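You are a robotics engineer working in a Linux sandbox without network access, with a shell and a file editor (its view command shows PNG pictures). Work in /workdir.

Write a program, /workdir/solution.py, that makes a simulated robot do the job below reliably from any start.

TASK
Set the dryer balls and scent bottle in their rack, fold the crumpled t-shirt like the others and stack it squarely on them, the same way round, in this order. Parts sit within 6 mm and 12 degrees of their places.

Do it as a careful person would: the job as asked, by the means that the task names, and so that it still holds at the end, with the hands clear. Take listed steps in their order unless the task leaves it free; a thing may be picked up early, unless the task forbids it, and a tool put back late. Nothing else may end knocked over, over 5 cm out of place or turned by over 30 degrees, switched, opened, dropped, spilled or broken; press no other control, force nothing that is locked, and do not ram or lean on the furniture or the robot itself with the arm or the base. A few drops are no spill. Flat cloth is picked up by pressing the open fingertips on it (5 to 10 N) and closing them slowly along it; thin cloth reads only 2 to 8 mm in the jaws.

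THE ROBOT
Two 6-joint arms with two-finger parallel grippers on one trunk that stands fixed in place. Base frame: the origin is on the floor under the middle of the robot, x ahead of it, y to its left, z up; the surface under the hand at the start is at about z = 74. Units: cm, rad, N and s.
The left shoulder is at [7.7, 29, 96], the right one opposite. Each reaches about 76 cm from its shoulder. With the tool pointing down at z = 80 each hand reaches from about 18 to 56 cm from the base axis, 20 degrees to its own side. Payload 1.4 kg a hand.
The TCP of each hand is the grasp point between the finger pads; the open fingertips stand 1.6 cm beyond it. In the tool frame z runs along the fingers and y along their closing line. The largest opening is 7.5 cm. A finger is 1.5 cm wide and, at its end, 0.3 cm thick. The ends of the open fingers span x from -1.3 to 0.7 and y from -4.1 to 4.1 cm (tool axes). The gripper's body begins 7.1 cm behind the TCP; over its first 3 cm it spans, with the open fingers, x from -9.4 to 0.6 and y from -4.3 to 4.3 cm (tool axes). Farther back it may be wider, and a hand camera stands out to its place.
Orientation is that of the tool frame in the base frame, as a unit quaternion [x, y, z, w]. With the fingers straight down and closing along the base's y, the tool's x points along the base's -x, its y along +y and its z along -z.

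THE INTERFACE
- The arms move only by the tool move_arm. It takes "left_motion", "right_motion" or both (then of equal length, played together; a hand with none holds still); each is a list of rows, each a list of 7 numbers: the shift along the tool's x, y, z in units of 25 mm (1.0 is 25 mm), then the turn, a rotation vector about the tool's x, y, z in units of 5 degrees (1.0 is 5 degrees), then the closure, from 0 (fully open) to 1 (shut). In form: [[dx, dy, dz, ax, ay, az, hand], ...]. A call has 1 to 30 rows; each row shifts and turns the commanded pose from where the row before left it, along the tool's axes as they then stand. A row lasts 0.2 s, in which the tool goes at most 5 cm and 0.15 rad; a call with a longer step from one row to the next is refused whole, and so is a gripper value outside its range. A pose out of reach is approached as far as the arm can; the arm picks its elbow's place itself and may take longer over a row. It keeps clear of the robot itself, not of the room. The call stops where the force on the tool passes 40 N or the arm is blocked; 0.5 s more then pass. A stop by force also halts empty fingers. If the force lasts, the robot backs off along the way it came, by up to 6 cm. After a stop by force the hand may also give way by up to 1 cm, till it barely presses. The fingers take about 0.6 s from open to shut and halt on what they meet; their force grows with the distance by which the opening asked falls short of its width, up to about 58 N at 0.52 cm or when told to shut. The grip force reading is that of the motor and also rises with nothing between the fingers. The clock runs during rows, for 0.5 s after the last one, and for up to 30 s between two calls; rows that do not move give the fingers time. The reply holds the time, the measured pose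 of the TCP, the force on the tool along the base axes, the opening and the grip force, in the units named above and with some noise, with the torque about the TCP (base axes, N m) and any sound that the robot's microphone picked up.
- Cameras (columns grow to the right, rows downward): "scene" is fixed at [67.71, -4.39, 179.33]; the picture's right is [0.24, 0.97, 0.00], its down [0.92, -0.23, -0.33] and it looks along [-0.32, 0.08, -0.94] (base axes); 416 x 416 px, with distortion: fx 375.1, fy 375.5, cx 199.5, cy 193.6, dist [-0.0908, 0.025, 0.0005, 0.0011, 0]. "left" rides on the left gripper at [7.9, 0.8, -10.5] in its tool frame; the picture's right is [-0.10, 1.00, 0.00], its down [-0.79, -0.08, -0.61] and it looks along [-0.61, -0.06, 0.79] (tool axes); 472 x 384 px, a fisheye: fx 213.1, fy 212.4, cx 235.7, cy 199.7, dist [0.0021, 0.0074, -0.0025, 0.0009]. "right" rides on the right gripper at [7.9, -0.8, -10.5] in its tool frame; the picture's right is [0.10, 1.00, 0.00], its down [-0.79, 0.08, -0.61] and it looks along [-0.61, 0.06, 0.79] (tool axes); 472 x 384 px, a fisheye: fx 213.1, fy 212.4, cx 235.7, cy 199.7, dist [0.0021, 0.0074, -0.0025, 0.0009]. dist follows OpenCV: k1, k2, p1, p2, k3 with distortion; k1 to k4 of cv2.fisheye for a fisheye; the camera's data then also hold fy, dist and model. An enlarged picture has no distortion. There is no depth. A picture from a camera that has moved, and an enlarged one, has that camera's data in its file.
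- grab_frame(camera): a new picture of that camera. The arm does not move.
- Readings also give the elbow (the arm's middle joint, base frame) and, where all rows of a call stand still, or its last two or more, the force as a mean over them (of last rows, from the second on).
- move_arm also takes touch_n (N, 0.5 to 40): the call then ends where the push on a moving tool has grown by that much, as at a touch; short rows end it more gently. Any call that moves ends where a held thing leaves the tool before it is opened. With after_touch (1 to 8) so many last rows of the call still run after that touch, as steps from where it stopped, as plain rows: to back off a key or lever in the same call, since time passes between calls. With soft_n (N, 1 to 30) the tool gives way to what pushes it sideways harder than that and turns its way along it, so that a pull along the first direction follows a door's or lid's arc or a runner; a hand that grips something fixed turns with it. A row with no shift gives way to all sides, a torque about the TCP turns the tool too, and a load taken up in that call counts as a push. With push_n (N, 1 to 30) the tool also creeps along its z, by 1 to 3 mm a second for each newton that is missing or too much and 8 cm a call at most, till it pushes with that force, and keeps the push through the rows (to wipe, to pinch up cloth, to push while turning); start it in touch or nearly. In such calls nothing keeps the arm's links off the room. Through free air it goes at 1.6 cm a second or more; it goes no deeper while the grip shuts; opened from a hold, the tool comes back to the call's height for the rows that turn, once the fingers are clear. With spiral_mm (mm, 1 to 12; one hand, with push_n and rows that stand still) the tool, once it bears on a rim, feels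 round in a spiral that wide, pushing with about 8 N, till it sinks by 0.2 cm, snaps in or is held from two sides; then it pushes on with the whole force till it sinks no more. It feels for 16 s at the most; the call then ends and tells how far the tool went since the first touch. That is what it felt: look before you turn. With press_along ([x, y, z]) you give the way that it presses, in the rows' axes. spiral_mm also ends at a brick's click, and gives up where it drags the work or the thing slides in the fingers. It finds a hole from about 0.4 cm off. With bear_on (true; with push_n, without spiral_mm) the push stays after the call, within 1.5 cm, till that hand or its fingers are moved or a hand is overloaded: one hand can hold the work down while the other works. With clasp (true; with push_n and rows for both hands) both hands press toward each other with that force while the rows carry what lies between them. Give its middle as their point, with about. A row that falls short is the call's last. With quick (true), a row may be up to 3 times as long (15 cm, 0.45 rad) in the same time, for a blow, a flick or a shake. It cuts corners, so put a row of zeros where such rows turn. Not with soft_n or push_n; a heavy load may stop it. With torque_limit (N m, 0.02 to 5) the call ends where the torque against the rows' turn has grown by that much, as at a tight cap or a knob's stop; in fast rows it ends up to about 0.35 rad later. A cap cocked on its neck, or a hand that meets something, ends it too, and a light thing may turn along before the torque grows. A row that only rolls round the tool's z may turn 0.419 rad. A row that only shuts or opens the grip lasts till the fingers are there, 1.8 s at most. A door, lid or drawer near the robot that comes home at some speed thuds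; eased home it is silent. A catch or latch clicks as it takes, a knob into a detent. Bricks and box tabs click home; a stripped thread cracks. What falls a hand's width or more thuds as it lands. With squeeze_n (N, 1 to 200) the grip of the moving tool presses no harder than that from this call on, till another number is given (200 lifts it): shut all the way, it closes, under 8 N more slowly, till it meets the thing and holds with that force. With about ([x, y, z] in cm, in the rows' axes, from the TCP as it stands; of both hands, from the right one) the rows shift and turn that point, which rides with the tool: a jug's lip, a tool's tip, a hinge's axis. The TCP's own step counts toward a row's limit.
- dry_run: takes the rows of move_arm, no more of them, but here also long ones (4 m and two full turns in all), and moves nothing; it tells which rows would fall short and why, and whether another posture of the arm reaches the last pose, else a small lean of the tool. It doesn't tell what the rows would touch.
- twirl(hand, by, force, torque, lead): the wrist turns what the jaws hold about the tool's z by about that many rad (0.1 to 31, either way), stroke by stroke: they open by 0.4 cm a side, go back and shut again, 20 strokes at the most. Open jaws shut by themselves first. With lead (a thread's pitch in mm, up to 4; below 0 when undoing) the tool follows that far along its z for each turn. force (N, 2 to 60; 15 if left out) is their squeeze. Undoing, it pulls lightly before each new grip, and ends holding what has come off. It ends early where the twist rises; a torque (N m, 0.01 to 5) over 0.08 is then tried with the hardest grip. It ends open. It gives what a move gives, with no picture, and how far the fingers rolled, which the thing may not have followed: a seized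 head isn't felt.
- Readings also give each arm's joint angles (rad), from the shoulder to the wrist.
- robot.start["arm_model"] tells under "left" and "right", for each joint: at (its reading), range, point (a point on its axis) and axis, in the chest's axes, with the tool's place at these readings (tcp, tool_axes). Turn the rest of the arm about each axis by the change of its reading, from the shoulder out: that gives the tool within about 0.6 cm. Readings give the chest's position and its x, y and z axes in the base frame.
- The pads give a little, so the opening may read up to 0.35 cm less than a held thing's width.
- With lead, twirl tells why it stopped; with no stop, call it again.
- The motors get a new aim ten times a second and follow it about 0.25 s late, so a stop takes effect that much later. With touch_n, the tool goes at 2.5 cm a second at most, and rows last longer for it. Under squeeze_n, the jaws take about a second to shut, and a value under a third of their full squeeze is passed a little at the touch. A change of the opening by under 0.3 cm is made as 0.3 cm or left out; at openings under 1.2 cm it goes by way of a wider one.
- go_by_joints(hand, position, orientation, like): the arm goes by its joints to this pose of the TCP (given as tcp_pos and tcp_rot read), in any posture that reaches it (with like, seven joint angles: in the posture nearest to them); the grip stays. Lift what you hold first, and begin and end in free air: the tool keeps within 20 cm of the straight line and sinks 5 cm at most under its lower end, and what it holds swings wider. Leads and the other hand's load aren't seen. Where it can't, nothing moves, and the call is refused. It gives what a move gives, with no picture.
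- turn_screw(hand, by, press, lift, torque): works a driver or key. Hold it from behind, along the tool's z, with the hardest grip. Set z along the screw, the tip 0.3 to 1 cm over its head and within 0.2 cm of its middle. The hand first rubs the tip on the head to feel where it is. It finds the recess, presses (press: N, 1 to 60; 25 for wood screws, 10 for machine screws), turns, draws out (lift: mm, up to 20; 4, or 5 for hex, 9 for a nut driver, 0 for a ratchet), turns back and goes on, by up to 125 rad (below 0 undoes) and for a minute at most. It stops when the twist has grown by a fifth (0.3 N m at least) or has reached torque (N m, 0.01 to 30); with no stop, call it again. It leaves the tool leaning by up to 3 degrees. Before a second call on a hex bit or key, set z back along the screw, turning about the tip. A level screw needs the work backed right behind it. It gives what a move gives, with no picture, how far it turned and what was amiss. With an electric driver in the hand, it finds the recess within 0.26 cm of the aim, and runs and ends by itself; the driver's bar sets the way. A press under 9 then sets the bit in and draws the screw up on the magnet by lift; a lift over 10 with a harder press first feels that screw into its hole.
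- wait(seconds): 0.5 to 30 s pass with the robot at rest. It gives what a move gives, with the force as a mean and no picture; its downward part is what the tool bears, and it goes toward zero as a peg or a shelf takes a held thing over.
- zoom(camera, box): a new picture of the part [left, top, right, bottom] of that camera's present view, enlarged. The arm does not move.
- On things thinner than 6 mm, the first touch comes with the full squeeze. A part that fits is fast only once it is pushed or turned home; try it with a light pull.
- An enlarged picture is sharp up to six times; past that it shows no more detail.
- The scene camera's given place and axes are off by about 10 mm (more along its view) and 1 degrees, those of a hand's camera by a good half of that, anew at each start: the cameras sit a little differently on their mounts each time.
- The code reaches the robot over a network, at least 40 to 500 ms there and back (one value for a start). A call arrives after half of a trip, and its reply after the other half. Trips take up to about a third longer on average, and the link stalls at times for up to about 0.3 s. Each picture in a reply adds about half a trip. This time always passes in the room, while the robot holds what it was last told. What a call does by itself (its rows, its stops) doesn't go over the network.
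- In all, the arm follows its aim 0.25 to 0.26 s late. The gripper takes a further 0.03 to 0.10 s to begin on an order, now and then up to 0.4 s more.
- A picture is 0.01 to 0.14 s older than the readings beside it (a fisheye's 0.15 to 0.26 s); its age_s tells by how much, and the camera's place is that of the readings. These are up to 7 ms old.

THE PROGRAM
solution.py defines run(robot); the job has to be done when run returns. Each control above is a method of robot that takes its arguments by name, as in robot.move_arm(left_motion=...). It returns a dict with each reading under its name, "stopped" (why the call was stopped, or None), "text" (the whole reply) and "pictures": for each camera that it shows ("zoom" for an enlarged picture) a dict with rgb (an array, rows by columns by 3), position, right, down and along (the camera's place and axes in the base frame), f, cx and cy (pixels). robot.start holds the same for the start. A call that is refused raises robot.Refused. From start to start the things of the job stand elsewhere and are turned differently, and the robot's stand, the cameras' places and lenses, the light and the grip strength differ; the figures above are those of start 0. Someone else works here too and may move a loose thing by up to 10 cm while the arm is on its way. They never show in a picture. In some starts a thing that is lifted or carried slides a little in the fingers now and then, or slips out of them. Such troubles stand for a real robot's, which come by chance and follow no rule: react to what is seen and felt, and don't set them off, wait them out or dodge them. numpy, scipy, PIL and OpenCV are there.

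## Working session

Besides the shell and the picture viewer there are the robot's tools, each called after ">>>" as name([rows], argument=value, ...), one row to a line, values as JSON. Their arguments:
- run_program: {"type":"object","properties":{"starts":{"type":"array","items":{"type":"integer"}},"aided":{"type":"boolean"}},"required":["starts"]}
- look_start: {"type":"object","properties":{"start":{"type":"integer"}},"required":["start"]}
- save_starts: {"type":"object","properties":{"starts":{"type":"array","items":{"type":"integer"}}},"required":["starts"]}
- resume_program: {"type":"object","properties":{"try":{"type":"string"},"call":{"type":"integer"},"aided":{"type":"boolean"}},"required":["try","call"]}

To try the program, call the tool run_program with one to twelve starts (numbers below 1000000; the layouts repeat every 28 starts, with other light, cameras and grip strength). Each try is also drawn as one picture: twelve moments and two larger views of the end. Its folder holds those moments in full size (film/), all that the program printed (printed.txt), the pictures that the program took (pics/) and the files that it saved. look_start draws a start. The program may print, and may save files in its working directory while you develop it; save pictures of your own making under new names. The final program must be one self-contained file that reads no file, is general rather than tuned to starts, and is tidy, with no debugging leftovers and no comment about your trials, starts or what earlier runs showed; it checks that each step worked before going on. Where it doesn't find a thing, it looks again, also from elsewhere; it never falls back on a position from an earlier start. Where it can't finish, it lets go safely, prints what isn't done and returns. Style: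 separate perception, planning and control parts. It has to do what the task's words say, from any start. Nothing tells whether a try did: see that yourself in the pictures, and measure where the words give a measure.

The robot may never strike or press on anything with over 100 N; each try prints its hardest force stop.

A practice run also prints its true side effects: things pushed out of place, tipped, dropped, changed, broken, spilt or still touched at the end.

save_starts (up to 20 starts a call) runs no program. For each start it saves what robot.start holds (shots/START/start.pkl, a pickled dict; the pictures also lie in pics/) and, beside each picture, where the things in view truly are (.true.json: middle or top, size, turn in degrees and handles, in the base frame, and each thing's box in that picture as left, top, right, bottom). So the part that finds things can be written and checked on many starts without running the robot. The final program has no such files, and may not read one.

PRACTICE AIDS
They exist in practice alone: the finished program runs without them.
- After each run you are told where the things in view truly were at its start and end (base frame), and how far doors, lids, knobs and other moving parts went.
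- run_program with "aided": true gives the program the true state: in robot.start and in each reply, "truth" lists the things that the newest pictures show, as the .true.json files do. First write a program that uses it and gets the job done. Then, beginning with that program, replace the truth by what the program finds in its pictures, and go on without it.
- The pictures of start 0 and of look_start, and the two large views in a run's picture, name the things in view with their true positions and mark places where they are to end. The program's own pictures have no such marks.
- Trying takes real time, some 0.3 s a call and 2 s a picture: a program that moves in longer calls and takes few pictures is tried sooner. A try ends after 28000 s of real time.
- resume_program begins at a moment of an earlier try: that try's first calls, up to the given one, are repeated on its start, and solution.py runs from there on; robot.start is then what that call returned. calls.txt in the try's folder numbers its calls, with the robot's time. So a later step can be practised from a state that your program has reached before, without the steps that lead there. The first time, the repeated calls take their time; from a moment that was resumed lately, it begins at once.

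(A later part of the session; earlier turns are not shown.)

```bash
cd /workdir && cat src/d_plan.py src/g_job.py
```

```text
# ----------------------------------------------------------------------------------------------
# Planning
# ----------------------------------------------------------------------------------------------

SAFE_Z = 87.5
EXTRA_LEANS = sorted(range(-56, 104, 2), key=abs)
MOST_TILT = 50
TILTS = sorted(range(-40, MOST_TILT, 4), key=abs)
BALL_HOLD = np.array([-0.3, 0.0, 0.3])
BOTTLE_HOLD, BOTTLE_WAIST, BOTTLE_SLANTS = np.array([-0.3, 0.0, 0.0]), 4.0, (14, 8)
FINGER_POINTS = np.array([(-1.1, 1.4), (0.5, 1.4), (0.4, -0.5), (-2.6, -0.5), (0.4, -2.5), (-2.0, -2.5), (-4.5, -2.5),
                          (0.4, -5.0), (-3.2, -5.0), (-7.0, -5.0)])

Grip = namedtuple("Grip", "score pose tilt")


def shifted(pose, shift):
    return Pose(pose.pos + shift, pose.rot)


def raised(pose, height):
    return shifted(pose, (0.0, 0.0, height))


def solve(hand, point, hold, margin=0.06):
    """The pose that brings the tool's point hold to a place, with as little lean as the arm needs, or None."""
    heading = bearing(hand, point)
    for extra in EXTRA_LEANS:
        rot = attitude(heading, extra * unit(heading))
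        pose = Pose(point - rot @ hold, rot)
        if reachable(hand, pose, margin):
            return pose
    return None


def easings(leans, turns, dodges):
    """Ways to make a pose easier, the mildest first: strain, more lean outward, less roll, and a step ahead."""
    return sorted((abs(lean) + 1.5 * turn + 12.0 * abs(dodge), lean, turn, dodge)
                  for lean, turn, dodge in itertools.product(leans, turns, dodges))


def eased(hand, point, yaw, lean, hold, ways):
    """The strains and the poses that bring the tool's point hold to a place, eased in these ways."""
    heading = bearing(hand, point)
    out, rolled = unit(heading), math.copysign(1.0, wrap(yaw - heading))
    for strain, extra, turn, dodge in ways:
        rot = attitude(yaw - rolled * turn, lean + extra * out)
        yield strain, Pose(point + (dodge, 0.0, 0.0) - rot @ hold, rot)


FINE_EASINGS = easings(EXTRA_LEANS, range(0, 25, 3), (0.0, 1.0, 2.5, 4.5))


def blend(hand, start, end, shares, polar=False, margin=0.03):
    """Poses between two poses, turning the way that the wrist can; with polar, on an arc round the arm's axis."""
    (yaw, lean), (end_yaw, end_lean) = yaw_and_lean(start.rot), yaw_and_lean(end.rot)
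    heading, end_heading = bearing(hand, start.pos), bearing(hand, end.pos)
    turn = wrap(end_heading - heading) + wrap(end_yaw - end_heading) - wrap(yaw - heading)
    poses = []
    for share in shares:
        point = start.pos + share * (end.pos - start.pos)
        if polar:
            out = (1 - share) * stretch(hand, start.pos) + share * stretch(hand, end.pos)
            point[:2] = arm_base(hand) + out * unit(heading + share * wrap(end_heading - heading))
        ways = eased(hand, point, yaw + share * turn, lean + share * (end_lean - lean), np.zeros(3), FINE_EASINGS)
        poses.append(next((pose for _, pose in ways if reachable(hand, pose, margin)), None))
        if poses[-1] is None:
            raise Trouble(f"the {hand} arm cannot reach {np.round(point)}")
    return poses


def rows_between(poses):
    """The shifts and turns of move_arm that lead through the poses."""
    return np.array([np.append((b.pos - a.pos) @ a.rot / 2.5, Rotation.from_matrix(a.rot.T @ b.rot).as_rotvec(degrees=True) / 5)
                     for a, b in zip(poses, poses[1:])])


def weave(starts, paths, step, margin=0.03):
    """For each hand its pose at every row; the hands pass the poses of their paths together."""
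    tracks = {hand: [starts[hand]] for hand in paths}
    for ends in zip(*paths.values()):
        count = 1
        while True:
            shares = np.arange(1, count + 1) / count
            legs = {hand: blend(hand, tracks[hand][-1], end, shares, margin=margin) for hand, end in zip(paths, ends)}
            rows = np.vstack([rows_between(tracks[hand][-1:] + leg) for hand, leg in legs.items()])
            excess = max(length(rows[:, :3]).max() * 2.5 / step, length(rows[:, 3:]).max() * 5 / 8.2)
            if excess <= 1:
                break
            count = max(count + 1, int(count * min(excess, 2.0 if count > 1 else 60.0)))
            if count > 90 and margin > -0.02:
                return weave(starts, paths, step, margin - 0.03)
            if count > 90:
                raise Trouble("no smooth way for the arm")
        for hand, leg in legs.items():
            tracks[hand] += leg
    return tracks


def route(hand, start, end, height=SAFE_Z):
    """A path that rises clear of the things on the table, swings round the arm's axis and comes down."""
    above_start, above_end = (raised(pose, max(0.0, height - pose.pos[2])) for pose in (start, end))
    return [above_start] + blend(hand, above_start, above_end, (0.25, 0.5, 0.75, 1.0), polar=True) + [end]


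def park_pose(hand):
    return Pose(np.array([20.0, 57.0 * SIDE[hand], 96.0]), attitude(60.0 * SIDE[hand]))


def lookout(hand, point, distance=15.0):
    """A pose from which the hand's camera has a free view round a point."""
    for extra in range(0, 30, 3):
        pose = solve(hand, np.array(point), (3.0, 0.0, distance + extra), 0.1)
        if pose is not None and pose.pos[2] > SAFE_Z - 1:
            return pose
    out = unit(bearing(hand, point))
    return Pose(at(arm_base(hand) + 50 * out, 98.0), attitude(bearing(hand, point), 36 * out))


def posts(places, top, radius):
    """Upright obstacles with round tops, as rows of x, y, the height of the top's centre and the radius."""
    places = np.reshape(places, (-1, 2))
    return np.column_stack([places, np.full(len(places), top - radius), np.full(len(places), radius)])


def clearance(pose, opening, obstacles):
    """The least gap between the hand and the obstacles or, but for the fingers, the table."""
    fingers = np.vstack([np.insert(FINGER_POINTS, 1, side * (opening / 2 + 0.25), axis=1) for side in (-1, 1)])
    body, body_radii = (values[1:] for values in hand_balls(pose))
    points = np.vstack([pose.pos + fingers @ pose.rot.T, body])
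    radii = np.append(np.full(len(fingers), 0.3), body_radii + 0.5)
    gaps = np.hypot(length(points[:, None, :2] - obstacles[:, :2]), np.maximum(points[:, 2:] - obstacles[:, 2], 0))
    return min((gaps - radii[:, None] - obstacles[:, 3]).min(initial=9.0), (body[:, 2] - body_radii).min() - TABLE_Z)


def grip_poses(hand, point, hold, yaws, tilts, rise=7.0):
    """For each yaw, the pose with the first of these tilts about the closing line that the arm reaches with ease."""
    out = at(unit(bearing(hand, point)), 0.0)
    for yaw in yaws:
        for tilt in tilts:
            rot = attitude(yaw, tilt * unit(yaw))
            pose = Pose(point - rot @ hold, rot)
            if all(reachable(hand, shifted(pose, s)) for s in (out - (0, 0, 1), -out, (0, 0, rise))):
                yield pose, yaw, tilt
                break


def best_grip(hand, point, hold, opening, obstacles, tilts=TILTS, failed=()):
    """The grip at a point that keeps best clear of the obstacles and of failed poses, with little tilt and roll, or None."""
    heading, grips = bearing(hand, point), []
    for pose, yaw, tilt in grip_poses(hand, point, hold, heading + np.arange(-100, 101, 10), tilts):
        alike = sum(length(pose.pos - other.pos) < 3.0 and np.trace(pose.rot.T @ other.rot) > 2.7 for other in failed)
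        ease = -0.02 * abs(tilt) - 0.003 * abs(yaw - heading) - 0.6 * alike - 0.2 * max(0.0, 4.5 - body_gap(pose))
        grips.append(Grip(min(clearance(pose, opening, obstacles), 1.6) + ease, pose, tilt))
    return max(grips, key=first, default=None)


def bottle_grips(hand, source, target, obstacles, failed, slants=(0,)):
    """The score and the grips that take the upright bottle from one foot point to another, or None.

    It arrives with one of the slants, rather the first, and the wrist should be able to set it upright there."""
    pairs = []
    for tilt in TILTS:
        take = best_grip(hand, source + BOTTLE_WAIST * UP, BOTTLE_HOLD, 6.0, obstacles, [tilt], failed)
        for slant in slants * bool(take):
            put = tilt + slant <= MOST_TILT and best_grip(hand, target + BOTTLE_WAIST * UP, BOTTLE_HOLD, 4.0, obstacles, [tilt + slant], failed)
            if put:
                yaw = yaw_and_lean(put.pose.rot)[0]
                stiff = sum(not reachable(hand, Pose(put.pose.pos - UP, attitude(yaw, (tilt + more) * unit(yaw))), 0.03)
                            for more in range(0, slant, 4))
                pairs.append((min(take.score, put.score + 0.02 * slant) - 0.5 * stiff - 0.08 * (slants[0] - slant), take, put))
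    return max(pairs, key=first, default=None)


def relay_spots(table, obstacles):
    """Free places on the table that both hands reach, the best first."""
    spots = np.moveaxis(np.mgrid[max(table.near + 7, 30):56:2, -20:21:2], 0, -1).reshape(-1, 2)
    room = (length(spots[:, None] - obstacles[:, :2]) - obstacles[:, 3]).min(axis=1)
    cost = np.maximum(np.maximum(stretch("left", spots), stretch("right", spots)), 44) - 4 * np.minimum(room, 8)
    return spots[np.argsort(cost)][:40]


# ----------------------------------------------------------------------------------------------
# The job
# ----------------------------------------------------------------------------------------------

HOVER = 7.0
BALL_FORCE, BOTTLE_FORCE = 20.0, 50.0


class Workplace:
    """The robot, and what is known about the things on its table."""

    def __init__(self, robot):
        self.arms = Arms(robot)
        self.eyes = Eyes(robot, self.arms)
        self.table = self.rack = self.bottle = self.pile = None
        self.balls, self.filled, self.bottle_seated = [], np.zeros(len(SEATS), bool), False
        self.cloth, self.false_bottles, self.false_balls = np.zeros((0, 2)), [], []

    def window(self):
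        """Middle and half size of the table's top."""
        near, far, right, left = self.table
        return np.array([near + far, right + left]) / 2, np.array([far - near, left - right]) / 2 + 2

    def views(self):
        """Views of the table: first from the scene camera, then from the hands, from one place after the other."""
        self.arms.park()
        yield self.eyes.scene()
        middle = min(self.window()[0][0], 50.0)
        for y in (25.0, 0.0, -25.0, -50.0):
            yield self.eyes.zoom(np.array([middle, y]), 32.0)
        for hand, sides in (("right", (-50.0, -15.0, -70.0)), ("left", (10.0, 40.0))):
            for y in sides:
                self.arms.travel({hand: lookout(hand, (middle, y, TABLE_Z), 25.0)})
                yield self.eyes.hand(hand)
            self.arms.park()

    def find_table_and_rack(self):
        """Finds both, and tunes the scene camera to the left arm by a close look at the rack."""
        self.arms.park()
        self.table = find_table(self.eyes.scene())
        for view in self.views():
            rack, match = find_rack(view, *self.window(), range(0, 360, 3), 0.3)
            view = self.eyes.zoom(rack.origin, 20.0)
            rack, match = find_rack(view, rack.origin, 8.0, range(0, 360, 2))
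            log('rack', rack.origin, rack.heading, match)  #D
            if match < 0.28:
                continue
            middle, turn, _ = fit_edges(view, rack_edges(view, rack, filled_seats(view, rack)), at(rack.origin, RACK_Z),
                                        (0.8, 0.8, 2.0, 0.01, 0.01, 0.03), 0.3)
            rack = Frame(rack.origin, rack.heading + angle_of(turn[:, 0]))
            self.arms.park(["right"])
            self.arms.travel({"left": lookout("left", at(rack.origin, RACK_Z))})
            view = self.eyes.hand("left")
            close, _ = find_rack(view, rack.origin, 6.0, rack.heading + np.arange(-8, 9, 2))
            guesses = [Frame(origin, rack.heading) for origin in (close.origin, rack.origin)]
            seen, turn, match = max((fit_rack(view, guess, filled_seats(view, guess), (0.0, 0.0)) for guess in guesses), key=last)
            way = (seen - view.tool.pos) @ turn
            log('rack close', view.tool.pos + way, '%.2f' % match, 'scene', middle, tr('rack', view.tool.pos + way))  #D
            if match > 0.5:
                self.rack = Frame(view.tool.pos + way, rack.heading)
                self.eyes.offset += at(self.rack.origin, RACK_Z) - middle
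                self.arms.park()
                self.table = find_table(self.eyes.scene())
                return
        raise Trouble("the rack was not found")

    def look_at_rack(self):
        """Finds the rack anew, with the arms out of the way. Gives the view."""
        self.arms.park()
        view = self.eyes.zoom(self.rack.origin, 27.0)
        self.rack, _ = find_rack(view, self.rack.origin, 13.0, self.rack.heading + np.arange(-60, 61, 1.5))
        self.filled = filled_seats(view, self.rack)
        return view

    def look_for_balls(self):
        self.balls = []
        for view in self.views():
            if not self.balls:
                plan = Plan(view, *self.window(), TABLE_Z + 2, 0.5)
                self.cloth = plan.xy[::3, ::3][cloth_mask(plan)[::3, ::3]] if not view.fisheye else self.cloth
            known = [*at(np.reshape(self.balls, (-1, 2)), BALL_Z), *at(self.rack.world(SEATS[self.filled]), SEATED_BALL_Z)]
            self.balls += [ball for ball in find_balls(view, self.table, *self.window())
                           if all(view.miss(at(ball, BALL_Z), other) > (4.5 if view.fisheye else 3.3) for other in known)
                           and sum(length(ball - other) < 2.0 for other in self.false_balls) < 3]
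            if len(self.balls) + self.filled.sum() >= len(SEATS):
                return

    def look_for_bottle(self):
        def free(xy):
            clear = on_table(self.table, xy, -1.0) & (xy[..., 1] < self.table.left - 2) & (self.rack.distance(xy, RACK_SIZE) > 0.5)
            for ball in self.balls:
                clear &= length(xy - ball) > 3.0
            return clear

        self.bottle = None
        for view in self.views():
            found = []
            for foot, _ in find_bottle(view, *self.window(), free):
                close = view if view.fisheye else self.eyes.zoom(foot, 8.0)
                for place, likeness in find_bottle(close, foot, 3.0, free)[:1]:
                    doubt = 0.25 * sum(length(place - other) < 2.0 for other in self.false_bottles)
                    found.append((likeness + last(fit_bottle(close, place, 0.25)) - doubt, place))
            log('bottle candidates', [(round(m, 2), p[:2].round().tolist()) for m, p in sorted(found, key=first)[::-1][:2]])  #D
            if found and max(found, key=first)[0] > 0.95:
                self.bottle = max(found, key=first)[1]
                return

    def look_at_pile(self, distance=20.0):
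        """Finds the pile from above, in the readings of the right arm. Gives whether it is there."""
        self.arms.park(["left"])
        self.arms.travel({"right": lookout("right", at(self.pile.origin, PILE_Z), distance)})
< truncated lines 294-424 >
... shows a hole of the rack, and the turn that levels it. Follows a rack that has moved."""
        for last_look in (False, True):
            view = self.eyes.hand(hand)
            free = view.screens
            view.screens = free + [(view.tool.pos, view.opening / 2 + 0.6)]
            hole, turn, match = fit_rack(view, self.place.rack, self.place.filled, spot)
            view.screens = free
            if match < .6: log('   rack match %.2f' % match)  #D
            if match > (0.4 if last_look else 0.5):
                return view, hole, turn
            if not last_look:
                pose, before = self.arms.aim[hand], self.place.rack.world(spot)
                self.place.look_at_rack()
                self.arms.travel({hand: shifted(raised(pose, 1.5), at(self.place.rack.world(spot) - before, 0.0))})
        raise Trouble("the rack is not seen from the hand")

    # The balls

    def choose_ball(self):
        """The hand and the ball that are easiest, the left hand being the one that reaches the rack."""
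        options = []
        for hand, (index, ball) in itertools.product(SIDE, enumerate(self.place.balls)):
            grip = best_grip(hand, at(ball, BALL_Z), BALL_HOLD, FULL_OPENING, self.place.obstacles(ball), failed=self.failed)
            if grip:
                doubt = sum(length(ball - other) < 2.0 for other in self.place.false_balls) + (not on_table(self.place.table, ball))
                options.append((grip.score - 0.55 * (hand == "right") - doubt, hand, index, grip))
        if not options:
            raise Trouble("no ball is in reach")
        return max(options, key=first)[1:]

    def take_ball(self, hand, index, grip):
        place, arms = self.place, self.arms
        expected, leeway = place.balls.pop(index), 3.3 + 1.2 * min(len(self.failed), 2)
        self.failed.append(grip.pose)
        arms.park([OTHER[hand]])
        arms.travel({hand: raised(grip.pose, HOVER)})
        view = self.eyes.hand(hand)
        near = [ball for ball in find_balls(view, place.table, expected, 7.0) if length(ball - expected) < leeway]
        centre, match = fit_ball(view, at(min(near, key=lambda ball: length(ball - expected), default=expected), BALL_Z))
        log('ball', hand, expected, 'tilt', grip.tilt, 'score %.1f' % grip.score, 'seen', centre - at(expected, BALL_Z), '%.2f' % match, len(near), tr('dryer', centre))  #D
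        seated = (length(place.rack.world(SEATS[place.filled]) - centre[:2]) < 2.2).any()
        if match < (0.28 if near else 0.6) or length(centre[:2] - expected) > leeway or seated:
            place.false_balls += [expected] * int(not near or seated)
            raise Trouble("the ball is not where it was")
        self.residuals.append(centre[:2] - expected)
        target = centre - arms.pose(hand).rot @ BALL_HOLD
        arms.shift({hand: target + 4.0 * UP - arms.pose(hand).pos})
        arms.settle({hand: target + 4.0 * UP}, 0.4, 2, (1, 1, 0))
        centre, match = fit_ball(self.eyes.hand(hand), centre)
        if match < .7 or length(centre - arms.pose(hand).rot @ BALL_HOLD - target) > .8: log('   again', centre - arms.pose(hand).rot @ BALL_HOLD - target, '%.2f' % match)  #D
        if match < 0.25:
            raise Trouble("the ball has gone")
        target = centre - arms.pose(hand).rot @ BALL_HOLD
        arms.settle({hand: target}, 0.45, 1, (1, 1, 0))
        arms.shift({hand: target - arms.pose(hand).pos}, 2.0)
        arms.settle({hand: target}, 0.6, 2, (0, 0, 1))
        arms.shut([hand], BALL_FORCE)
        self.check_hold(hand, 2 * BALL_RADIUS - 0.25)
        self.failed.pop()

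    def seat_ball(self, seat):
        place, arms = self.place, self.arms
        hand, index, grip = self.choose_ball()
        if hand == "right":
            self.take_ball(hand, index, grip)
            spot = self.set_aside(hand)
            place.balls.append(spot)
            hand, index = "left", -1
            grip = best_grip(hand, at(spot, BALL_Z), BALL_HOLD, FULL_OPENING, place.obstacles(spot))
        put = best_grip(hand, at(place.rack.world(SEATS[seat]), SEATED_BALL_Z + 0.3), BALL_HOLD, 6.4, place.obstacles())
        if put is None or grip is None:
            raise Trouble("the seat is out of reach")
        self.take_ball(hand, index, grip)
        arms.travel({hand: raised(put.pose, 5.5)})
        self.check_hold(hand, 2 * BALL_RADIUS - 0.25)
        view, hole, turn = self.sight_hole(hand, SEATS[seat])
        way = (hole - view.tool.pos - view.tool.rot @ BALL_HOLD) @ turn
        target = view.tool.pos + way + (SEATED_BALL_Z - RACK_Z + 0.3) * UP
        arms.shift({hand: target + (0, 0, 2.5) - arms.pose(hand).pos})
        arms.settle({hand: target}, 0.4, 2, (1, 1, 0))
        arms.shift({hand: target - arms.pose(hand).pos}, 1.5)
        if arms.load(hand) < 3.0:
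            arms.settle({hand: target + 0.4 * UP}, 0.6, 1, (0, 0, 1))
        log('   seat', seat, 'tilt', put.tilt, 'score %.1f' % put.score, 'err', arms.pose(hand).pos - target, 'vs plan', target - put.pose.pos)  #D
        self.check_hold(hand, 2 * BALL_RADIUS - 0.25)
        self.let_go(hand)
        place.filled[seat] = True

    # The bottle

    def take_bottle(self, hand, grip):
        place, arms = self.place, self.arms
        self.failed.append(grip.pose)
        arms.park([OTHER[hand]])
        arms.travel({hand: raised(grip.pose, HOVER)})
        view = self.eyes.hand(hand)
        guesses = [foot for foot, _ in find_bottle(view, place.bottle, 4.0)[:2]] + [place.bottle]
        foot, up, match = max((fit_bottle(view, guess, 0.7) for guess in guesses), key=last)
        log('bottle', hand, place.bottle, 'tilt', grip.tilt, 'score %.1f' % grip.score, 'seen', foot - place.bottle, '%.2f' % match, tr('bottle', foot))  #D
        if match < 0.65:
            place.false_bottles.append(place.bottle)
            self.bottle_on_rack = False
            raise Trouble("the bottle is not where it was")
        self.tilts[hand] = grip.tilt
        self.grasp_bottle(hand, foot, up, (4.5, 0.0))
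        self.failed.pop()

    def grasp_bottle(self, hand, foot, up, heights):
        """Comes down on the bottle by these heights over the grip, looking at it from each, and shuts."""
        arms = self.arms
        self.place.bottle, self.bottle_on_rack, arms.closure[hand] = None, False, 0.2
        for height in heights:
            target = foot + BOTTLE_WAIST * up + height * UP - arms.pose(hand).rot @ BOTTLE_HOLD
            arms.shift({hand: target - arms.pose(hand).pos}, 2.0)
            arms.settle({hand: target}, 0.35, 2)
            foot, up, match = fit_bottle(self.eyes.hand(hand), foot, 0.5, up)
            if match < .8: log('   again', foot + (0, 0, BOTTLE_WAIST + height) - arms.pose(hand).rot @ BOTTLE_HOLD - arms.pose(hand).pos, '%.2f' % match)  #D
            if match < 0.6:
                raise Trouble("the bottle has gone")
        tool = arms.pose(hand)
        arms.shut([hand], BOTTLE_FORCE)
        self.check_hold(hand, 2 * BOTTLE_RADIUS - 0.1)
        self.held_foot, self.held_up = (foot - tool.pos) @ tool.rot * (1, 0, 1), up @ tool.rot * (1, 0, 1)
        self.held_up /= length(self.held_up)

    def way_to_socket(self, in_air=False):
        """The true way from the held bottle's foot to the socket's mouth, and the bottle's axis; it may have slid."""
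        self.check_hold("left", 2 * BOTTLE_RADIUS - 0.1)
        view, hole, turn = self.sight_hole("left", SOCKET)
        tool = view.tool
        foot, up = tool.pos + tool.rot @ self.held_foot, tool.rot @ self.held_up
        fits = [fit_bottle(view, foot, spread, up, sway) for spread, sway in ((0.3, 0.04), (0.6, 0.15))]
        slid = last(fits[1]) > last(fits[0]) + 0.1
        if last(fits[int(slid)]) > 0.6:
            foot, up, _ = fits[int(slid)]
        log('   way', (hole - foot) @ turn, 'slid', (foot - view.tool.pos) @ view.tool.rot - self.held_foot, 'up', up @ turn, '%.2f %.2f' % (fits[0][2], fits[1][2]), tb())  #D
        if in_air and slid:
            self.held_foot, self.held_up = (foot - tool.pos) @ tool.rot, up @ tool.rot
        return (hole - foot) @ turn, up @ turn

    def camera_side(self):
        return -at(unit(yaw_and_lean(self.arms.aim["left"].rot)[0]), 0.0)

    def slanted(self, up, slant, most=22.0):
        """The hand's pose that turns the held bottle about its foot, till it leans to the camera by the angle slant."""
        aim, back = self.arms.aim["left"], self.camera_side()
        turn = turn_about(np.cross(UP, back) * math.radians(np.clip(slant - math.degrees(math.asin(up @ back)), -most, most)))
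        foot = aim.pos + aim.rot @ self.held_foot
        return Pose(foot + turn @ (aim.pos - foot), turn @ aim.rot)

    def right_bottle(self, up, slant):
        """Sets the bottle upright in its socket, pressing it down; it leans hardly more than by the slant it came with."""
        arms, back = self.arms, self.camera_side()
        slack = (arms.aim["left"].pos - arms.pose("left").pos) @ back
        pose = shifted(self.slanted(up, 0, slant + 3.0), -0.6 * slack * back - 0.8 * UP * (arms.load("left") < 8.0))
        log('   right', reachable("left", pose, 0.03), 'slack %.1f' % slack)  #D
        arms.move({"left": [pose]}, 1.0)

    def seat_bottle(self):
        """Takes the bottle to its socket, by way of a better spot on the table if the hand would have to lean much."""
        place, arms = self.place, self.arms
        socket, obstacles = at(place.rack.world(SOCKET), RACK_Z - SOCKET_DEPTH), place.obstacles(place.bottle)
        direct = bottle_grips("left", place.bottle, socket, obstacles, self.failed, BOTTLE_SLANTS)
        alone = best_grip("left", socket + BOTTLE_WAIST * UP, BOTTLE_HOLD, 4.0, obstacles, np.add(TILTS, BOTTLE_SLANTS[0]))
        if alone is None:
            raise Trouble("the bottle's socket is out of reach")
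        if direct is None or direct[0] < alone.score - 0.1:
            relays = []
            for spot in at(relay_spots(place.table, obstacles)[::5], TABLE_Z):
                onward = bottle_grips("left", spot, socket, obstacles, self.failed, BOTTLE_SLANTS)
                for hand in SIDE:
                    there = bottle_grips(hand, place.bottle, spot, obstacles, self.failed)
                    if there and onward:
                        relays.append((min(there[0], onward[0]), hand, there, onward, spot))
                if relays and max(relays, key=first)[0] > alone.score - 0.1:
                    break
            if relays and (direct is None or max(relays, key=first)[0] > direct[0] + 0.2):
                _, hand, (_, take, put), direct, spot = max(relays, key=first)
                self.take_bottle(hand, take)
                self.set_down(hand, put.pose)
                place.bottle = spot
        if direct is None:
            raise Trouble("the bottle is out of reach")
        _, take, put = direct
        slant = put.tilt - take.tilt
        self.take_bottle("left", take)
        arms.travel({"left": raised(put.pose, SOCKET_DEPTH + 4.0)})
        log('   socket tilt', put.tilt, slant, 'score %.1f' % put.score, 'foot', self.held_foot)  #D
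        self.insert_bottle(slant)
        for tries in range(4):
            self.let_go("left")
            foot, up = self.inspect_socket(0.7 + 0.2 * tries)
            if place.bottle_seated or not self.bottle_on_rack or tries == 3:
                break
            arms.move({"left": [Pose(arms.aim["left"].pos, put.pose.rot)]})
            self.grasp_bottle("left", foot, up, (4.5, 0.0))
            if tries == 1:
                self.insert_bottle(slant)
            else:
                self.right_bottle(self.way_to_socket()[1], slant)
        if not place.bottle_seated:
            raise Trouble("the bottle does not stand in its socket")

    def inspect_socket(self, leeway):
        """Tells from above whether the bottle stands right in its socket, wrong, or not there. Gives its foot and axis."""
        place = self.place
        view, hole, turn = self.sight_hole("left", SOCKET)
        fits = [fit_bottle(view, hole - depth * turn[:, 2], spread, turn[:, 2], sway)
                for depth, spread, sway in ((SOCKET_DEPTH, 0.15, 0.05), (0.8, 0.4, 0.2))]
        foot, up, match = fits[int(last(fits[1]) > last(fits[0]) + 0.12)]
        top = (foot + BOTTLE_HEIGHT * up - hole) @ turn
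        log('   socket: top', top, up @ turn, '%.2f %.2f' % (fits[0][2], fits[1][2]), tb())  #D
        self.bottle_on_rack = match > 0.55 and top[2] > 4.5
        place.bottle_seated = self.bottle_on_rack and length(top[:2]) < leeway and top[2] < BOTTLE_HEIGHT - 0.5
        place.bottle = at(place.rack.world(SOCKET), RACK_Z - SOCKET_DEPTH) if self.bottle_on_rack else None
        pose = self.arms.aim["left"]
        offset = cap_offset(place.look_at_rack(), place.rack, place.filled) if place.bottle_seated else None
        log('   cap offset', offset, tb())  #D
        if offset is None or length(offset) < 0.95:
            return foot, up
        place.bottle_seated = False
        self.arms.travel({"left": pose})
        view, hole, turn = self.sight_hole("left", SOCKET)
        up = at(offset, (CAP_FOOT + BOTTLE_HEIGHT) / 2)
        return fit_bottle(view, hole - SOCKET_DEPTH * turn[:, 2], 0.2, turn @ up / length(up))[:2]

    def insert_bottle(self, slant):
        """Dips the low edge of the slanted bottle into the socket and draws it down the wall, which centres it."""
        arms, back = self.arms, self.camera_side()
        for aside in (0.0, 0.0, 0.3, -0.3):
            arms.shift({"left": max(0.0, RACK_Z + BOTTLE_WAIST + 4.0 - arms.aim["left"].pos[2]) * UP})
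            way, up = self.way_to_socket(in_air=True)
            arms.move({"left": [shifted(self.slanted(up, slant), way + 2.6 * UP - 0.8 * back)]}, 1.5)
            mouth = self.way_to_socket(in_air=True)[0] + arms.pose("left").pos
            arms.settle({"left": mouth + 1.1 * UP - 0.5 * back + aside * np.cross(UP, back)}, 0.15, 4, (1, 1, 0.6))
            arms.shift({"left": (mouth[2] - 0.9 - arms.pose("left").pos[2]) * UP}, 0.5)
            touch = arms.pose("left").pos[2]
            log('   down', arms.pose("left").pos - mouth, arms.reading['left_ft_force'])  #D
            for _ in range(6):
                moved = arms.pose("left").pos - mouth
                if touch - arms.pose("left").pos[2] > 0.65 or moved[2] < -1.5 or moved @ back > 0.7:
                    break
                arms.shift({"left": 0.7 * back - 0.45 * UP * (arms.load("left") < 7.0)}, 0.35)
            log('   swept', _, arms.pose("left").pos - mouth, arms.reading['left_ft_force'])  #D
            way, up = self.way_to_socket()
            height = arms.pose("left").pos[2]
            if np.average((way[2], mouth[2] - height, touch - height + 0.3), weights=(1, 1, 2)) > 0.65:
                self.right_bottle(up, slant)
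                return
        arms.shift({"left": 5.0 * UP})
        raise Trouble("the bottle does not go into its socket")
```

```bash
cd /workdir && sed -n 108,245p src/g_job.py; cat src/z_run.py src/c_eyes.py
```

```text
    def look_at_pile(self, distance=20.0):
        """Finds the pile from above, in the readings of the right arm. Gives whether it is there."""
        self.arms.park(["left"])
        self.arms.travel({"right": lookout("right", at(self.pile.origin, PILE_Z), distance)})
        view = self.eyes.hand("right")
        pile, likeness = find_duck(view, self.pile.origin, 14.0, PILE_Z)
        if likeness < 0.6:
            return False
        for _ in range(2):
            middle, turn, match = fit_pile(view, pile, (0.0, 0.0), (1.5, 1.5, 1.0, 0.07, 0.07, 0.1))
            pile = Frame(middle, pile.heading + angle_of(turn[:, 0]))
        self.pile = Frame(view.tool.pos + (middle - view.tool.pos) @ turn, pile.heading)
        log('pile', self.pile.origin, '%.1f match %.2f %.2f' % (self.pile.heading, likeness, match), tp(self.pile))  #D
        return match > 0.7

    def find_pile(self):
        for view in self.views():
            middle, half = self.window()
            self.pile, likeness = find_duck(view, middle - (0.0, 15.0), half + (0.0, 15.0), PILE_Z)
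            if likeness > 0.7 and self.look_at_pile():
                return
        raise Trouble("the pile of folded shirts was not found")

    def look_at_shirt(self):
        """The shirt's silhouette, with the arms out of the way."""
        best = None
        for view in self.views():
            shirt = find_shirt(view, *self.window(), self.pile)
            if shirt and not view.fisheye:
                reach = length(shirt.rim - shirt.centre).max() + 3.0
                shirt = find_shirt(self.eyes.zoom(shirt.centre, reach), shirt.centre, reach + 3.0, self.pile)
            if shirt and shirt.whole:
                return shirt
            best = max(best, shirt, key=lambda found: found.area if found else 0.0)
        if best is None:
            raise Trouble("the shirt was not found")
        return best

    def obstacles(self, but=None):
        """All that stands on the table, but for the thing at one place."""
        top = np.moveaxis(np.mgrid[-5.6:5.7:1.6, -11.2:11.3:1.6], 0, -1)
        things = [posts(self.balls, BALL_Z + BALL_RADIUS, BALL_RADIUS),
                  posts(self.rack.world(SEATS[self.filled]), SEATED_BALL_Z + BALL_RADIUS, BALL_RADIUS)]
        if self.bottle is not None:
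            things.append(posts(self.bottle[:2], self.bottle[2] + BOTTLE_HEIGHT + 0.5, BOTTLE_RADIUS + 0.6))
        things = np.vstack(things)
        if but is not None:
            things = things[length(things[:, :2] - but[:2]) > 1.0]
        if self.pile is not None:
            things = np.vstack([things, posts(self.pile.world(spaced(FOLDED_OUTLINE, 1.6)[0] * 0.9), PILE_Z, 1.0)])
        return np.vstack([things, posts(self.rack.world(top), RACK_Z - 0.8, 1.0), posts(self.cloth, TABLE_Z + 3.5, 0.6)])


class Racking:
    """Sets the balls and the bottle in the rack."""

    def __init__(self, place):
        self.place, self.arms, self.eyes = place, place.arms, place.eyes
        self.tilts, self.residuals, self.failed = {}, [], []
        self.held_foot, self.held_up, self.bottle_on_rack = None, None, False

    def run(self):
        """Gives what is left undone."""
        place, failures = self.place, {"ball": 0, "bottle": 0}
        for _ in range(14):
            place.look_at_rack()
            place.look_for_balls()
            if not self.bottle_on_rack and failures["bottle"] < 5:
                place.look_for_bottle()
            log('survey', np.array(place.table), 'balls', len(place.balls), place.filled * 1, place.bottle)  #D
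            steps = [("ball", seat, SEATS[seat]) for seat in np.flatnonzero(~place.filled)] * (failures["ball"] < 9)
            steps += [("bottle", None, SOCKET)] * (place.bottle is not None and not place.bottle_seated and failures["bottle"] < 5)
            steps = [step for step in steps if place.balls or step[0] == "bottle"]
            if not steps:
                break
            steps.sort(key=lambda step: (failures[step[0]] // 2, step[0] == "ball", -stretch("left", place.rack.world(step[2]))))
            for kind, seat, _ in steps:
                try:
                    if kind == "bottle":
                        self.seat_bottle()
                    elif place.balls:
                        self.seat_ball(seat)
                except Trouble as trouble:
                    print(f"Racking a {kind}: {trouble}.")
                    failures[kind] += 1
                    self.put_down_all()
                    break
        if self.residuals:
            self.eyes.offset[:2] += np.median(self.residuals, axis=0)
        empty = int((~place.filled).sum())
        place.balls = [ball for ball in place.balls if on_table(place.table, ball)][:empty]
        return [f"{empty} of the balls not in the rack"] * (empty > 0) + ["the bottle not in the rack"] * (not place.bottle_seated)

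    def put_down_all(self):
        """Sets down whatever a hand still holds, on a free spot."""
        for hand in SIDE:
            if self.arms.closure[hand] == 1 and self.arms.opening(hand) > 1.0:
                self.set_aside(hand)
            elif self.arms.closure[hand] > 0:
                self.arms.shift({hand: (0, 0, max(0.0, SAFE_Z - self.arms.aim[hand].pos[2]))})
                self.arms.set_opening([hand], FULL_OPENING)

    def set_aside(self, hand):
        """Sets the held ball or bottle down where both hands reach it. Gives that spot."""
        obstacles, options = self.place.obstacles(), []
        for spot in relay_spots(self.place.table, obstacles)[::3]:
            if self.arms.opening(hand) > 3.5:
                grip = best_grip(hand, at(spot, BALL_Z + 0.3), BALL_HOLD, 6.4, obstacles)
            else:
                grip = best_grip(hand, at(spot, TABLE_Z + BOTTLE_WAIST), BOTTLE_HOLD, 4.0, obstacles, [self.tilts[hand]])
            options += [(grip.score - 0.01 * len(options), grip.pose, spot)] if grip else []
        if not options:
            raise Trouble("there is no free spot on the table")
        _, pose, spot = max(options, key=first)
        self.set_down(hand, pose)
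        return spot

    def set_down(self, hand, pose):
        self.arms.travel({hand: raised(pose, 3.0)})
        self.arms.settle({hand: pose.pos + (0, 0, 3.0)}, 0.6, 1)
        self.arms.shift({hand: (0, 0, -3.4 if self.arms.opening(hand) > 3.5 else -4.6)}, 1.0)
        self.let_go(hand)

    def let_go(self, hand):
        self.arms.set_opening([hand], self.arms.opening(hand) + 0.7)
        self.arms.set_opening([hand], min(self.arms.opening(hand) + 1.2, 6.4))
        self.arms.shift({hand: (0, 0, HOVER)})
        self.arms.closure[hand] = 0.0

    def check_hold(self, hand, width):
        if abs(self.arms.opening(hand) - width) > 0.6:
            raise Trouble(f"nothing is held: the {hand} hand reads {self.arms.opening(hand)} cm")

    def sight_hole(self, hand, spot):
        """The hand's view, where it shows a hole of the rack, and the turn that levels it. Follows a rack that has moved."""
        for last_look in (False, True):
            view = self.eyes.hand(hand)
            free = view.screens
def run(robot):
    robot = spy(robot)  #D
    place = Workplace(robot)
    place.find_table_and_rack()
    undone = Racking(place).run()
    try:
        undone += Folding(place).run()
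    except Trouble as trouble:
        undone.append(str(trouble))
    print("Not done: " + "; ".join(undone) if undone else "Done.")
class Eyes:
    """Takes the pictures and corrects them for the cameras' errors."""

    def __init__(self, robot, arms):
        self.robot, self.arms = robot, arms
        self.offset = np.zeros(3)
        self.scene_camera = View(robot.start["pictures"]["scene"])
        self.wood = {name: wood_tone(View(robot.start["pictures"][name])) for name in ("scene", *SIDE)}
        self.mount_errors = {hand: [mount_error(View(robot.start["pictures"][hand]), arms.pose(hand))] for hand in SIDE}

    def _arm_screens(self, hands):
        return [ball for hand in hands for ball in zip(*arm_balls(hand, self.arms.pose(hand)))]

    def _scene_view(self, picture):
        view = View(picture, self.wood["scene"])
        view.position += self.offset
        view.screens = self._arm_screens(SIDE)
        keep(view, self.wood['scene'])  #D
        return view

    def scene(self):
        return self._scene_view(self.robot.grab_frame(camera="scene")["pictures"]["scene"])

    def zoom(self, centre, half):
        """The scene camera's enlarged view of a round patch of the table."""
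        rim = at(np.array([unit(a) for a in range(0, 360, 30)]) * half + centre[:2], TABLE_Z + 2) - self.offset
        pixels, most = self.scene_camera.pixels(rim), min(self.scene_camera.lit.shape) - 1
        side = int(min(np.ptp(pixels, axis=0).max(), most))
        left, top = np.clip((pixels.min(axis=0) + pixels.max(axis=0) - side) / 2, 0, most - side).astype(int).tolist()
        return self._scene_view(self.robot.zoom(camera="scene", box=[left, top, left + side, top + side])["pictures"]["zoom"])

    def hand(self, hand):
        time.sleep(PICTURE_LAG)
        view = View(self.robot.grab_frame(camera=hand)["pictures"][hand], self.wood[hand])
        tool, opening = self.arms.pose(hand), self.arms.opening(hand)
        if opening > 7.4 and len(self.mount_errors[hand]) < 5:
            self.mount_errors[hand].append(mount_error(view, tool))
        view.position += tool.rot @ np.median(self.mount_errors[hand], axis=0)
        view.tool, view.opening, view.screens = tool, opening, self._arm_screens([OTHER[hand]])
        keep(view, self.wood[hand])  #D
        return view
```

```bash
cd /workdir && cat src/f_control.py; cat dev/spy.py dev/build.sh dev/resume.sh dev/c.sh dev/r.sh
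```

```text
# ----------------------------------------------------------------------------------------------
# Control
# ----------------------------------------------------------------------------------------------

FULL_OPENING = 7.5


class Arms:
    """Moves the hands. The rows of move_arm are relative, so it keeps track of the commanded poses."""

    def __init__(self, robot):
        self.robot, self.reading = robot, robot.start
        self.aim = {hand: self.pose(hand) for hand in SIDE}
        self.closure = {hand: 0.0 for hand in SIDE}
        self.unsure = set(SIDE)

    def pose(self, hand):
        return Pose(np.array(self.reading[hand + "_tcp_pos"]), Rotation.from_quat(self.reading[hand + "_tcp_rot"]).as_matrix())

    def opening(self, hand):
        return self.reading[hand + "_opening"]

    def load(self, hand):
        """The upward push on the hand, in N."""
        return self.reading[hand + "_ft_force"][2]

    def lag(self, hand):
        """How far the hand stays above its commanded height."""
        return self.pose(hand).pos[2] - self.aim[hand].pos[2]

    def _motions(self, rows):
        return {hand + "_motion": [[*map(float, row), self.closure[hand]] for row in rows[hand]] for hand in rows}

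    def keep_apart(self, paths, margin):
        """Whether the robot lets the two hands follow these paths together, even if each strays by margin toward the other."""
        routes = [route(hand, self.aim[hand], paths[hand][0]) + paths[hand][1:] for hand in SIDE]
        tracks = zip(*(drawn_together(left, right, margin) for left, right in zip(*routes)))
        rows = {hand: rows_between([self.aim[hand], *track]) for hand, track in zip(SIDE, tracks)}
        reply = self.robot.dry_run(**self._motions(rows))
        if "other arm" in reply["text"]: log('   dry', '%.1f' % min(map(arm_gap, *routes)), reply["text"][:100])  #D
        return "other arm" not in reply["text"]

    def _send(self, rows, **options):
        self.reading = self.robot.move_arm(**self._motions(rows), **options)
        if self.reading["stopped"]:
            log('   !! STOP', self.reading["stopped"], {h: self.pose(h).pos for h in rows})  #D
            self.aim.update({hand: self.pose(hand) for hand in rows})
            self.unsure.update(rows)

    def _short_row(self):
        """The number of the row that fell short of its pose in the last call, or None."""
        notes = [value for name, value in self.reading.items() if "out of reach" in name]
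        if notes: log('   !! SHORT', {k: v for k, v in self.reading.items() if "out of reach" in k}, {h: self.pose(h).pos for h in SIDE})  #D
        return min((int(number) for note in notes for number in re.findall(r"\d+", note)[:1]), default=None)

    def move(self, paths, step=4.5):
        """Leads the hands along their paths, in step with each other. A stiff joint may block an arm; it then starts anew."""
        tracks, hitches = weave(self.aim, paths, step), 0
        while min(map(len, tracks.values())) > 1:
            parts = {hand: track[:31] for hand, track in tracks.items()}
            self._send({hand: rows_between(part) for hand, part in parts.items()})
            stop = self.reading["stopped"]
            if stop and ("blocked" not in stop or hitches == 2):
                raise Trouble("the arm was " + stop.split(";")[0])
            if stop:
                if all(length(self.aim[hand].pos - paths[hand][-1].pos) < 1.5 for hand in paths):
                    return
                row, hitches = int(re.findall(r"\d+", stop)[0]), hitches + 1
                tracks = weave(self.aim, {hand: track[row:] for hand, track in tracks.items()}, step)
                continue
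            short = self._short_row()
            self.aim.update({hand: part[min(short or 30, len(part) - 1)] for hand, part in parts.items()})
            if short:
                self.unsure.update(parts)
                raise Trouble("the arm fell short of a pose")
            tracks = {hand: track[30:] for hand, track in tracks.items()}

    def shift(self, shifts, step=3.0):
        self.move({hand: [shifted(self.aim[hand], shift)] for hand, shift in shifts.items()}, step)

    def travel(self, goals, height=SAFE_Z):
        self.move({hand: route(hand, self.aim[hand], goal, height) for hand, goal in goals.items()})

    def settle(self, places, tolerance=0.3, tries=3, axes=(1, 1, 1)):
        """Moves the command on till the soft arms have truly brought their TCPs to the places."""
        for _ in range(tries):
            errors = {hand: (place - self.pose(hand).pos) * axes for hand, place in places.items()}
            errors = {hand: error for hand, error in errors.items() if length(error) > tolerance}
            if errors:
                self.shift({hand: error * min(1.0, 4.0 / length(error)) for hand, error in errors.items()})

    def press(self, hands, height):
        """Lowers the hands, which have just come down to about this height over the table, till they bear on it.

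        A far arm is softer, so it takes longer steps, and its hand would slide outward."""
        stretches = {hand: stretch(hand, self.aim[hand].pos) for hand in hands}
        inward = {hand: np.interp(far, (45.0, 66.0), (0.0, -0.8)) * unit(bearing(hand, self.aim[hand].pos))
                  for hand, far in stretches.items()}
        self.shift({hand: at(shift, -height - 0.3) for hand, shift in inward.items()}, 0.6)
        steps = {hand: np.interp(far, (40.0, 54.0), (0.7, 1.1)) for hand, far in stretches.items()}
        for n in range(5):
            before = {hand: self.pose(hand).pos[2] for hand in steps}
            self.shift({hand: -step * UP for hand, step in steps.items()}, 1.2)
            steps = {hand: step for hand, step in steps.items()
                     if before[hand] - self.pose(hand).pos[2] > 0.4 * step or self.lag(hand) < 1.4 * step}
            if not steps:
                break
        log('   press', n, {h: 'lag %.1f F %.0f' % (self.lag(h), self.load(h)) for h in hands})  #D

    def plan_opening(self, hands, opening):
        """Has the fingers go to this opening with the next move."""
        self.closure.update({hand: round(1 - opening / FULL_OPENING, 3) for hand in hands})

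    def set_opening(self, hands, opening, **options):
        self.plan_opening(hands, opening)
        self._send({hand: np.zeros((1, 6)) for hand in hands}, **options)

    def shut(self, hands, force):
        self.set_opening(hands, 0.0, squeeze_n=force)

    def park(self, hands=tuple(SIDE)):
        """Takes the hands out of the way and out of the scene camera's view: together, or else one after the other."""
        for group in (hands, *([hand] for hand in hands)):
            away = {hand: park_pose(hand) for hand in group if length(self.aim[hand].pos - park_pose(hand).pos) > 0.5}
            try:
                if away:
                    self.travel(away)
            except Trouble as trouble:
                print(f"Clearing the table: {trouble}.")
        for hand in self.unsure & set(hands):
            pose = park_pose(hand)
            self.reading = self.robot.go_by_joints(hand=hand, position=pose.pos.tolist(),
                                                   orientation=Rotation.from_matrix(pose.rot).as_quat().tolist(),
                                                   like=list(self.reading[hand + "_joint angles"]))
            self.aim[hand] = pose
            self.unsure.discard(hand)




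import time, pickle
np.set_printoptions(precision=1, suppress=True, linewidth=200)
_LOG = open('log.txt', 'a'); _S = {'t': 0, 'truth': [], 'n': 0, 'T0': time.time()}
def log(*a): print('%3d %5.1f' % (_S['n'], _S['t']), *a, file=_LOG, flush=True)
def tr(name, p):
    T = [np.array(t['centre']) for t in _S['truth'] if name in t['name']]
    return 'true-seen %s' % (min(T, key=lambda c: length(c - p)) - p) if T else ''
class spy:
    def __init__(s, robot): s.r = robot; s.start = robot.start; s.Refused = robot.Refused
    def __getattr__(s, n):
        def call(**k):
            r = getattr(s.r, n)(**k); _S['n'] += 1; _S['t'] = r.get('time_s', _S['t'])
            if r.get('pictures'): _S['truth'] = r.get('truth', [])
            return r
        return call
_print = print
def print(*a, **k):
    _print(*a, **k)
    if 'file' not in k: log('PRINT', *a)
def keep(view, wood):
    d = {k: v for k, v in vars(view).items() if k not in ('tone', 'lit')}
    if d['tool'] is not None: d['tool'] = tuple(d['tool'])
    pickle.dump((_S['n'], d, wood, _S['truth']), open('views.pkl', 'ab'))
def tb():
    R = [t for t in _S['truth'] if 'rack' in t['name']]; B = [t for t in _S['truth'] if 'bottle' in t['name']]
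    if not R or not B: return ''
    c = np.array(B[0]['centre']); s = min((at(Frame(R[0]['centre'], R[0]['yaw'] + k).world(SOCKET), RACK_Z + 3.2) for k in (0, 180)), key=lambda p: length(p - c))
    return 'TRUE middle-socket %s tilt %s' % (c - s, B[0]['tilt'])
def _shirt(): return next((t for t in _S['truth'] if 'lies_open' in t), None)
def _pile(): return max((t for t in _S['truth'] if 'folded' in t['name'] and 'lies_open' not in t), key=lambda t: t['centre'][2], default=None)
def ts():
    t = _shirt()
    return 'TRUE c %s open %.2f neck %s top %.1f wall %.0f' % (np.array(t['centre']), t['lies_open'], np.array(t['neck']), t['top_z'], time.time() - _S['T0']) if t else ''
def tp(F):
    t = _pile()
    return 'TRUE-seen %s %.1f' % (np.array(t['centre'][:2]) - F.origin, wrap(t['yaw'] + 90 - F.heading)) if t else ''
def te():
    t, p = _shirt(), _pile()
    if not t or not p: return ''
    F = Frame(p['centre'], p['yaw'] + 90)
    return 'ON PILE centre %s neck %s corners %s hem %s' % (F.local(t['centre']), F.local(t['neck']), F.local(t['corners']).ravel(), F.local(t['own_corners'][:2]).ravel())
def lit(x):
    if isinstance(x, Frame): return 'Frame(%r, %r)' % (x.origin.tolist(), x.heading)
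    if isinstance(x, np.ndarray): return 'np.array(%r, %r).reshape(%r)' % (x.tolist(), x.dtype.name, x.shape)
    if isinstance(x, np.generic): return repr(x.item())
    if isinstance(x, dict): return '{%s}' % ', '.join('%r: %s' % (k, lit(v)) for k, v in x.items())
    if hasattr(x, '_fields'): return '%s(%s)' % (type(x).__name__, ', '.join(map(lit, x)))
    if isinstance(x, list): return '[%s]' % ', '.join(map(lit, x))
    if isinstance(x, tuple): return '(%s,)' % ', '.join(map(lit, x)) if x else '()'
    return repr(x)
def mark(name, f):
    skip = ('robot', 'reading', 'arms', 'eyes', 'place', 'hands', 'site', 'scene_camera', 'chance')
    state = {k: {n: v for n, v in vars(o).items() if n not in skip} for k, o in dict(place=f.place, arms=f.arms, eyes=f.eyes, hands=f.hands, fold=f).items()}
    open('marks.txt', 'a').write('%s %d %s\n' % (name, _S['n'], lit(state)))
def restore(robot, n, state):
    _S['n'] = n; robot = spy(robot); place = Workplace.__new__(Workplace); arms = place.arms = Arms.__new__(Arms); eyes = place.eyes = Eyes.__new__(Eyes)
    arms.robot = eyes.robot = robot; eyes.arms = arms; arms.reading = robot.wait(seconds=.5); eyes.scene_camera = View(robot.grab_frame(camera='scene')['pictures']['scene'])
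    f = Folding(place)
    for k, o in dict(place=place, arms=arms, eyes=eyes, hands=f.hands, fold=f).items(): vars(o).update(state[k])
    f.site = Site(place.table, place.rack, place.pile, eyes.scene())
    return f
_run = run
def run(robot):
    try: _run(robot)
    except Exception as e:
        import traceback; t = traceback.extract_tb(e.__traceback__); print('CRASH', repr(e), [(f.name, f.lineno) for f in t[-4:]])
#!/bin/bash
# build.sh [extra dev files]: concatenates the source parts into solution.py
cd /workdir; cat src/*.py $(for f in "$@"; do echo dev/$f; done) > solution.py; python3 -m py_compile solution.py; date
#!/bin/bash
# resume.sh 045/14 mark[:k] 'python lines using f' : builds solution.py to go on from a mark
d=/workdir/runs/${1/\//_start}; m=${2%%:*}; k=1; [[ $2 == *:* ]] && k=${2##*:}
line=$(grep "^$m " $d/marks.txt | sed -n ${k}p); n=$(echo "$line" | cut -d' ' -f2)
printf 'def run(robot):\n    f = restore(robot, %s, %s)\n    %s\n' "$n" "$(echo "$line" | cut -d' ' -f3-)" "$3" > /workdir/dev/x_resume.py
/workdir/dev/build.sh spy.py $4 x_resume.py; echo "try $(basename $d) call $n"
#!/bin/bash
# c.sh run/start [pattern to drop] : the cloth part of a log, short
sed -n '/ shirt \[/,$p' /workdir/runs/${1/\//_start}/log.txt | grep -vE "${2:-carried|site|sight|press|miss}" | sed -E 's/array\(//g; s/\]\),/]/g; s/ +/ /g; s/np.float64//g; s/ top [0-9.]+ wall [0-9]+//; s/'"'"'//g' | cut -c1-${3:-190}
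#!/bin/bash
# r.sh run pattern: greps the logs of a run
for d in /workdir/runs/$1_start*; do echo "== ${d##*start}"; grep -E "$2" $d/log.txt | cut -c1-${3:-170}; done
```

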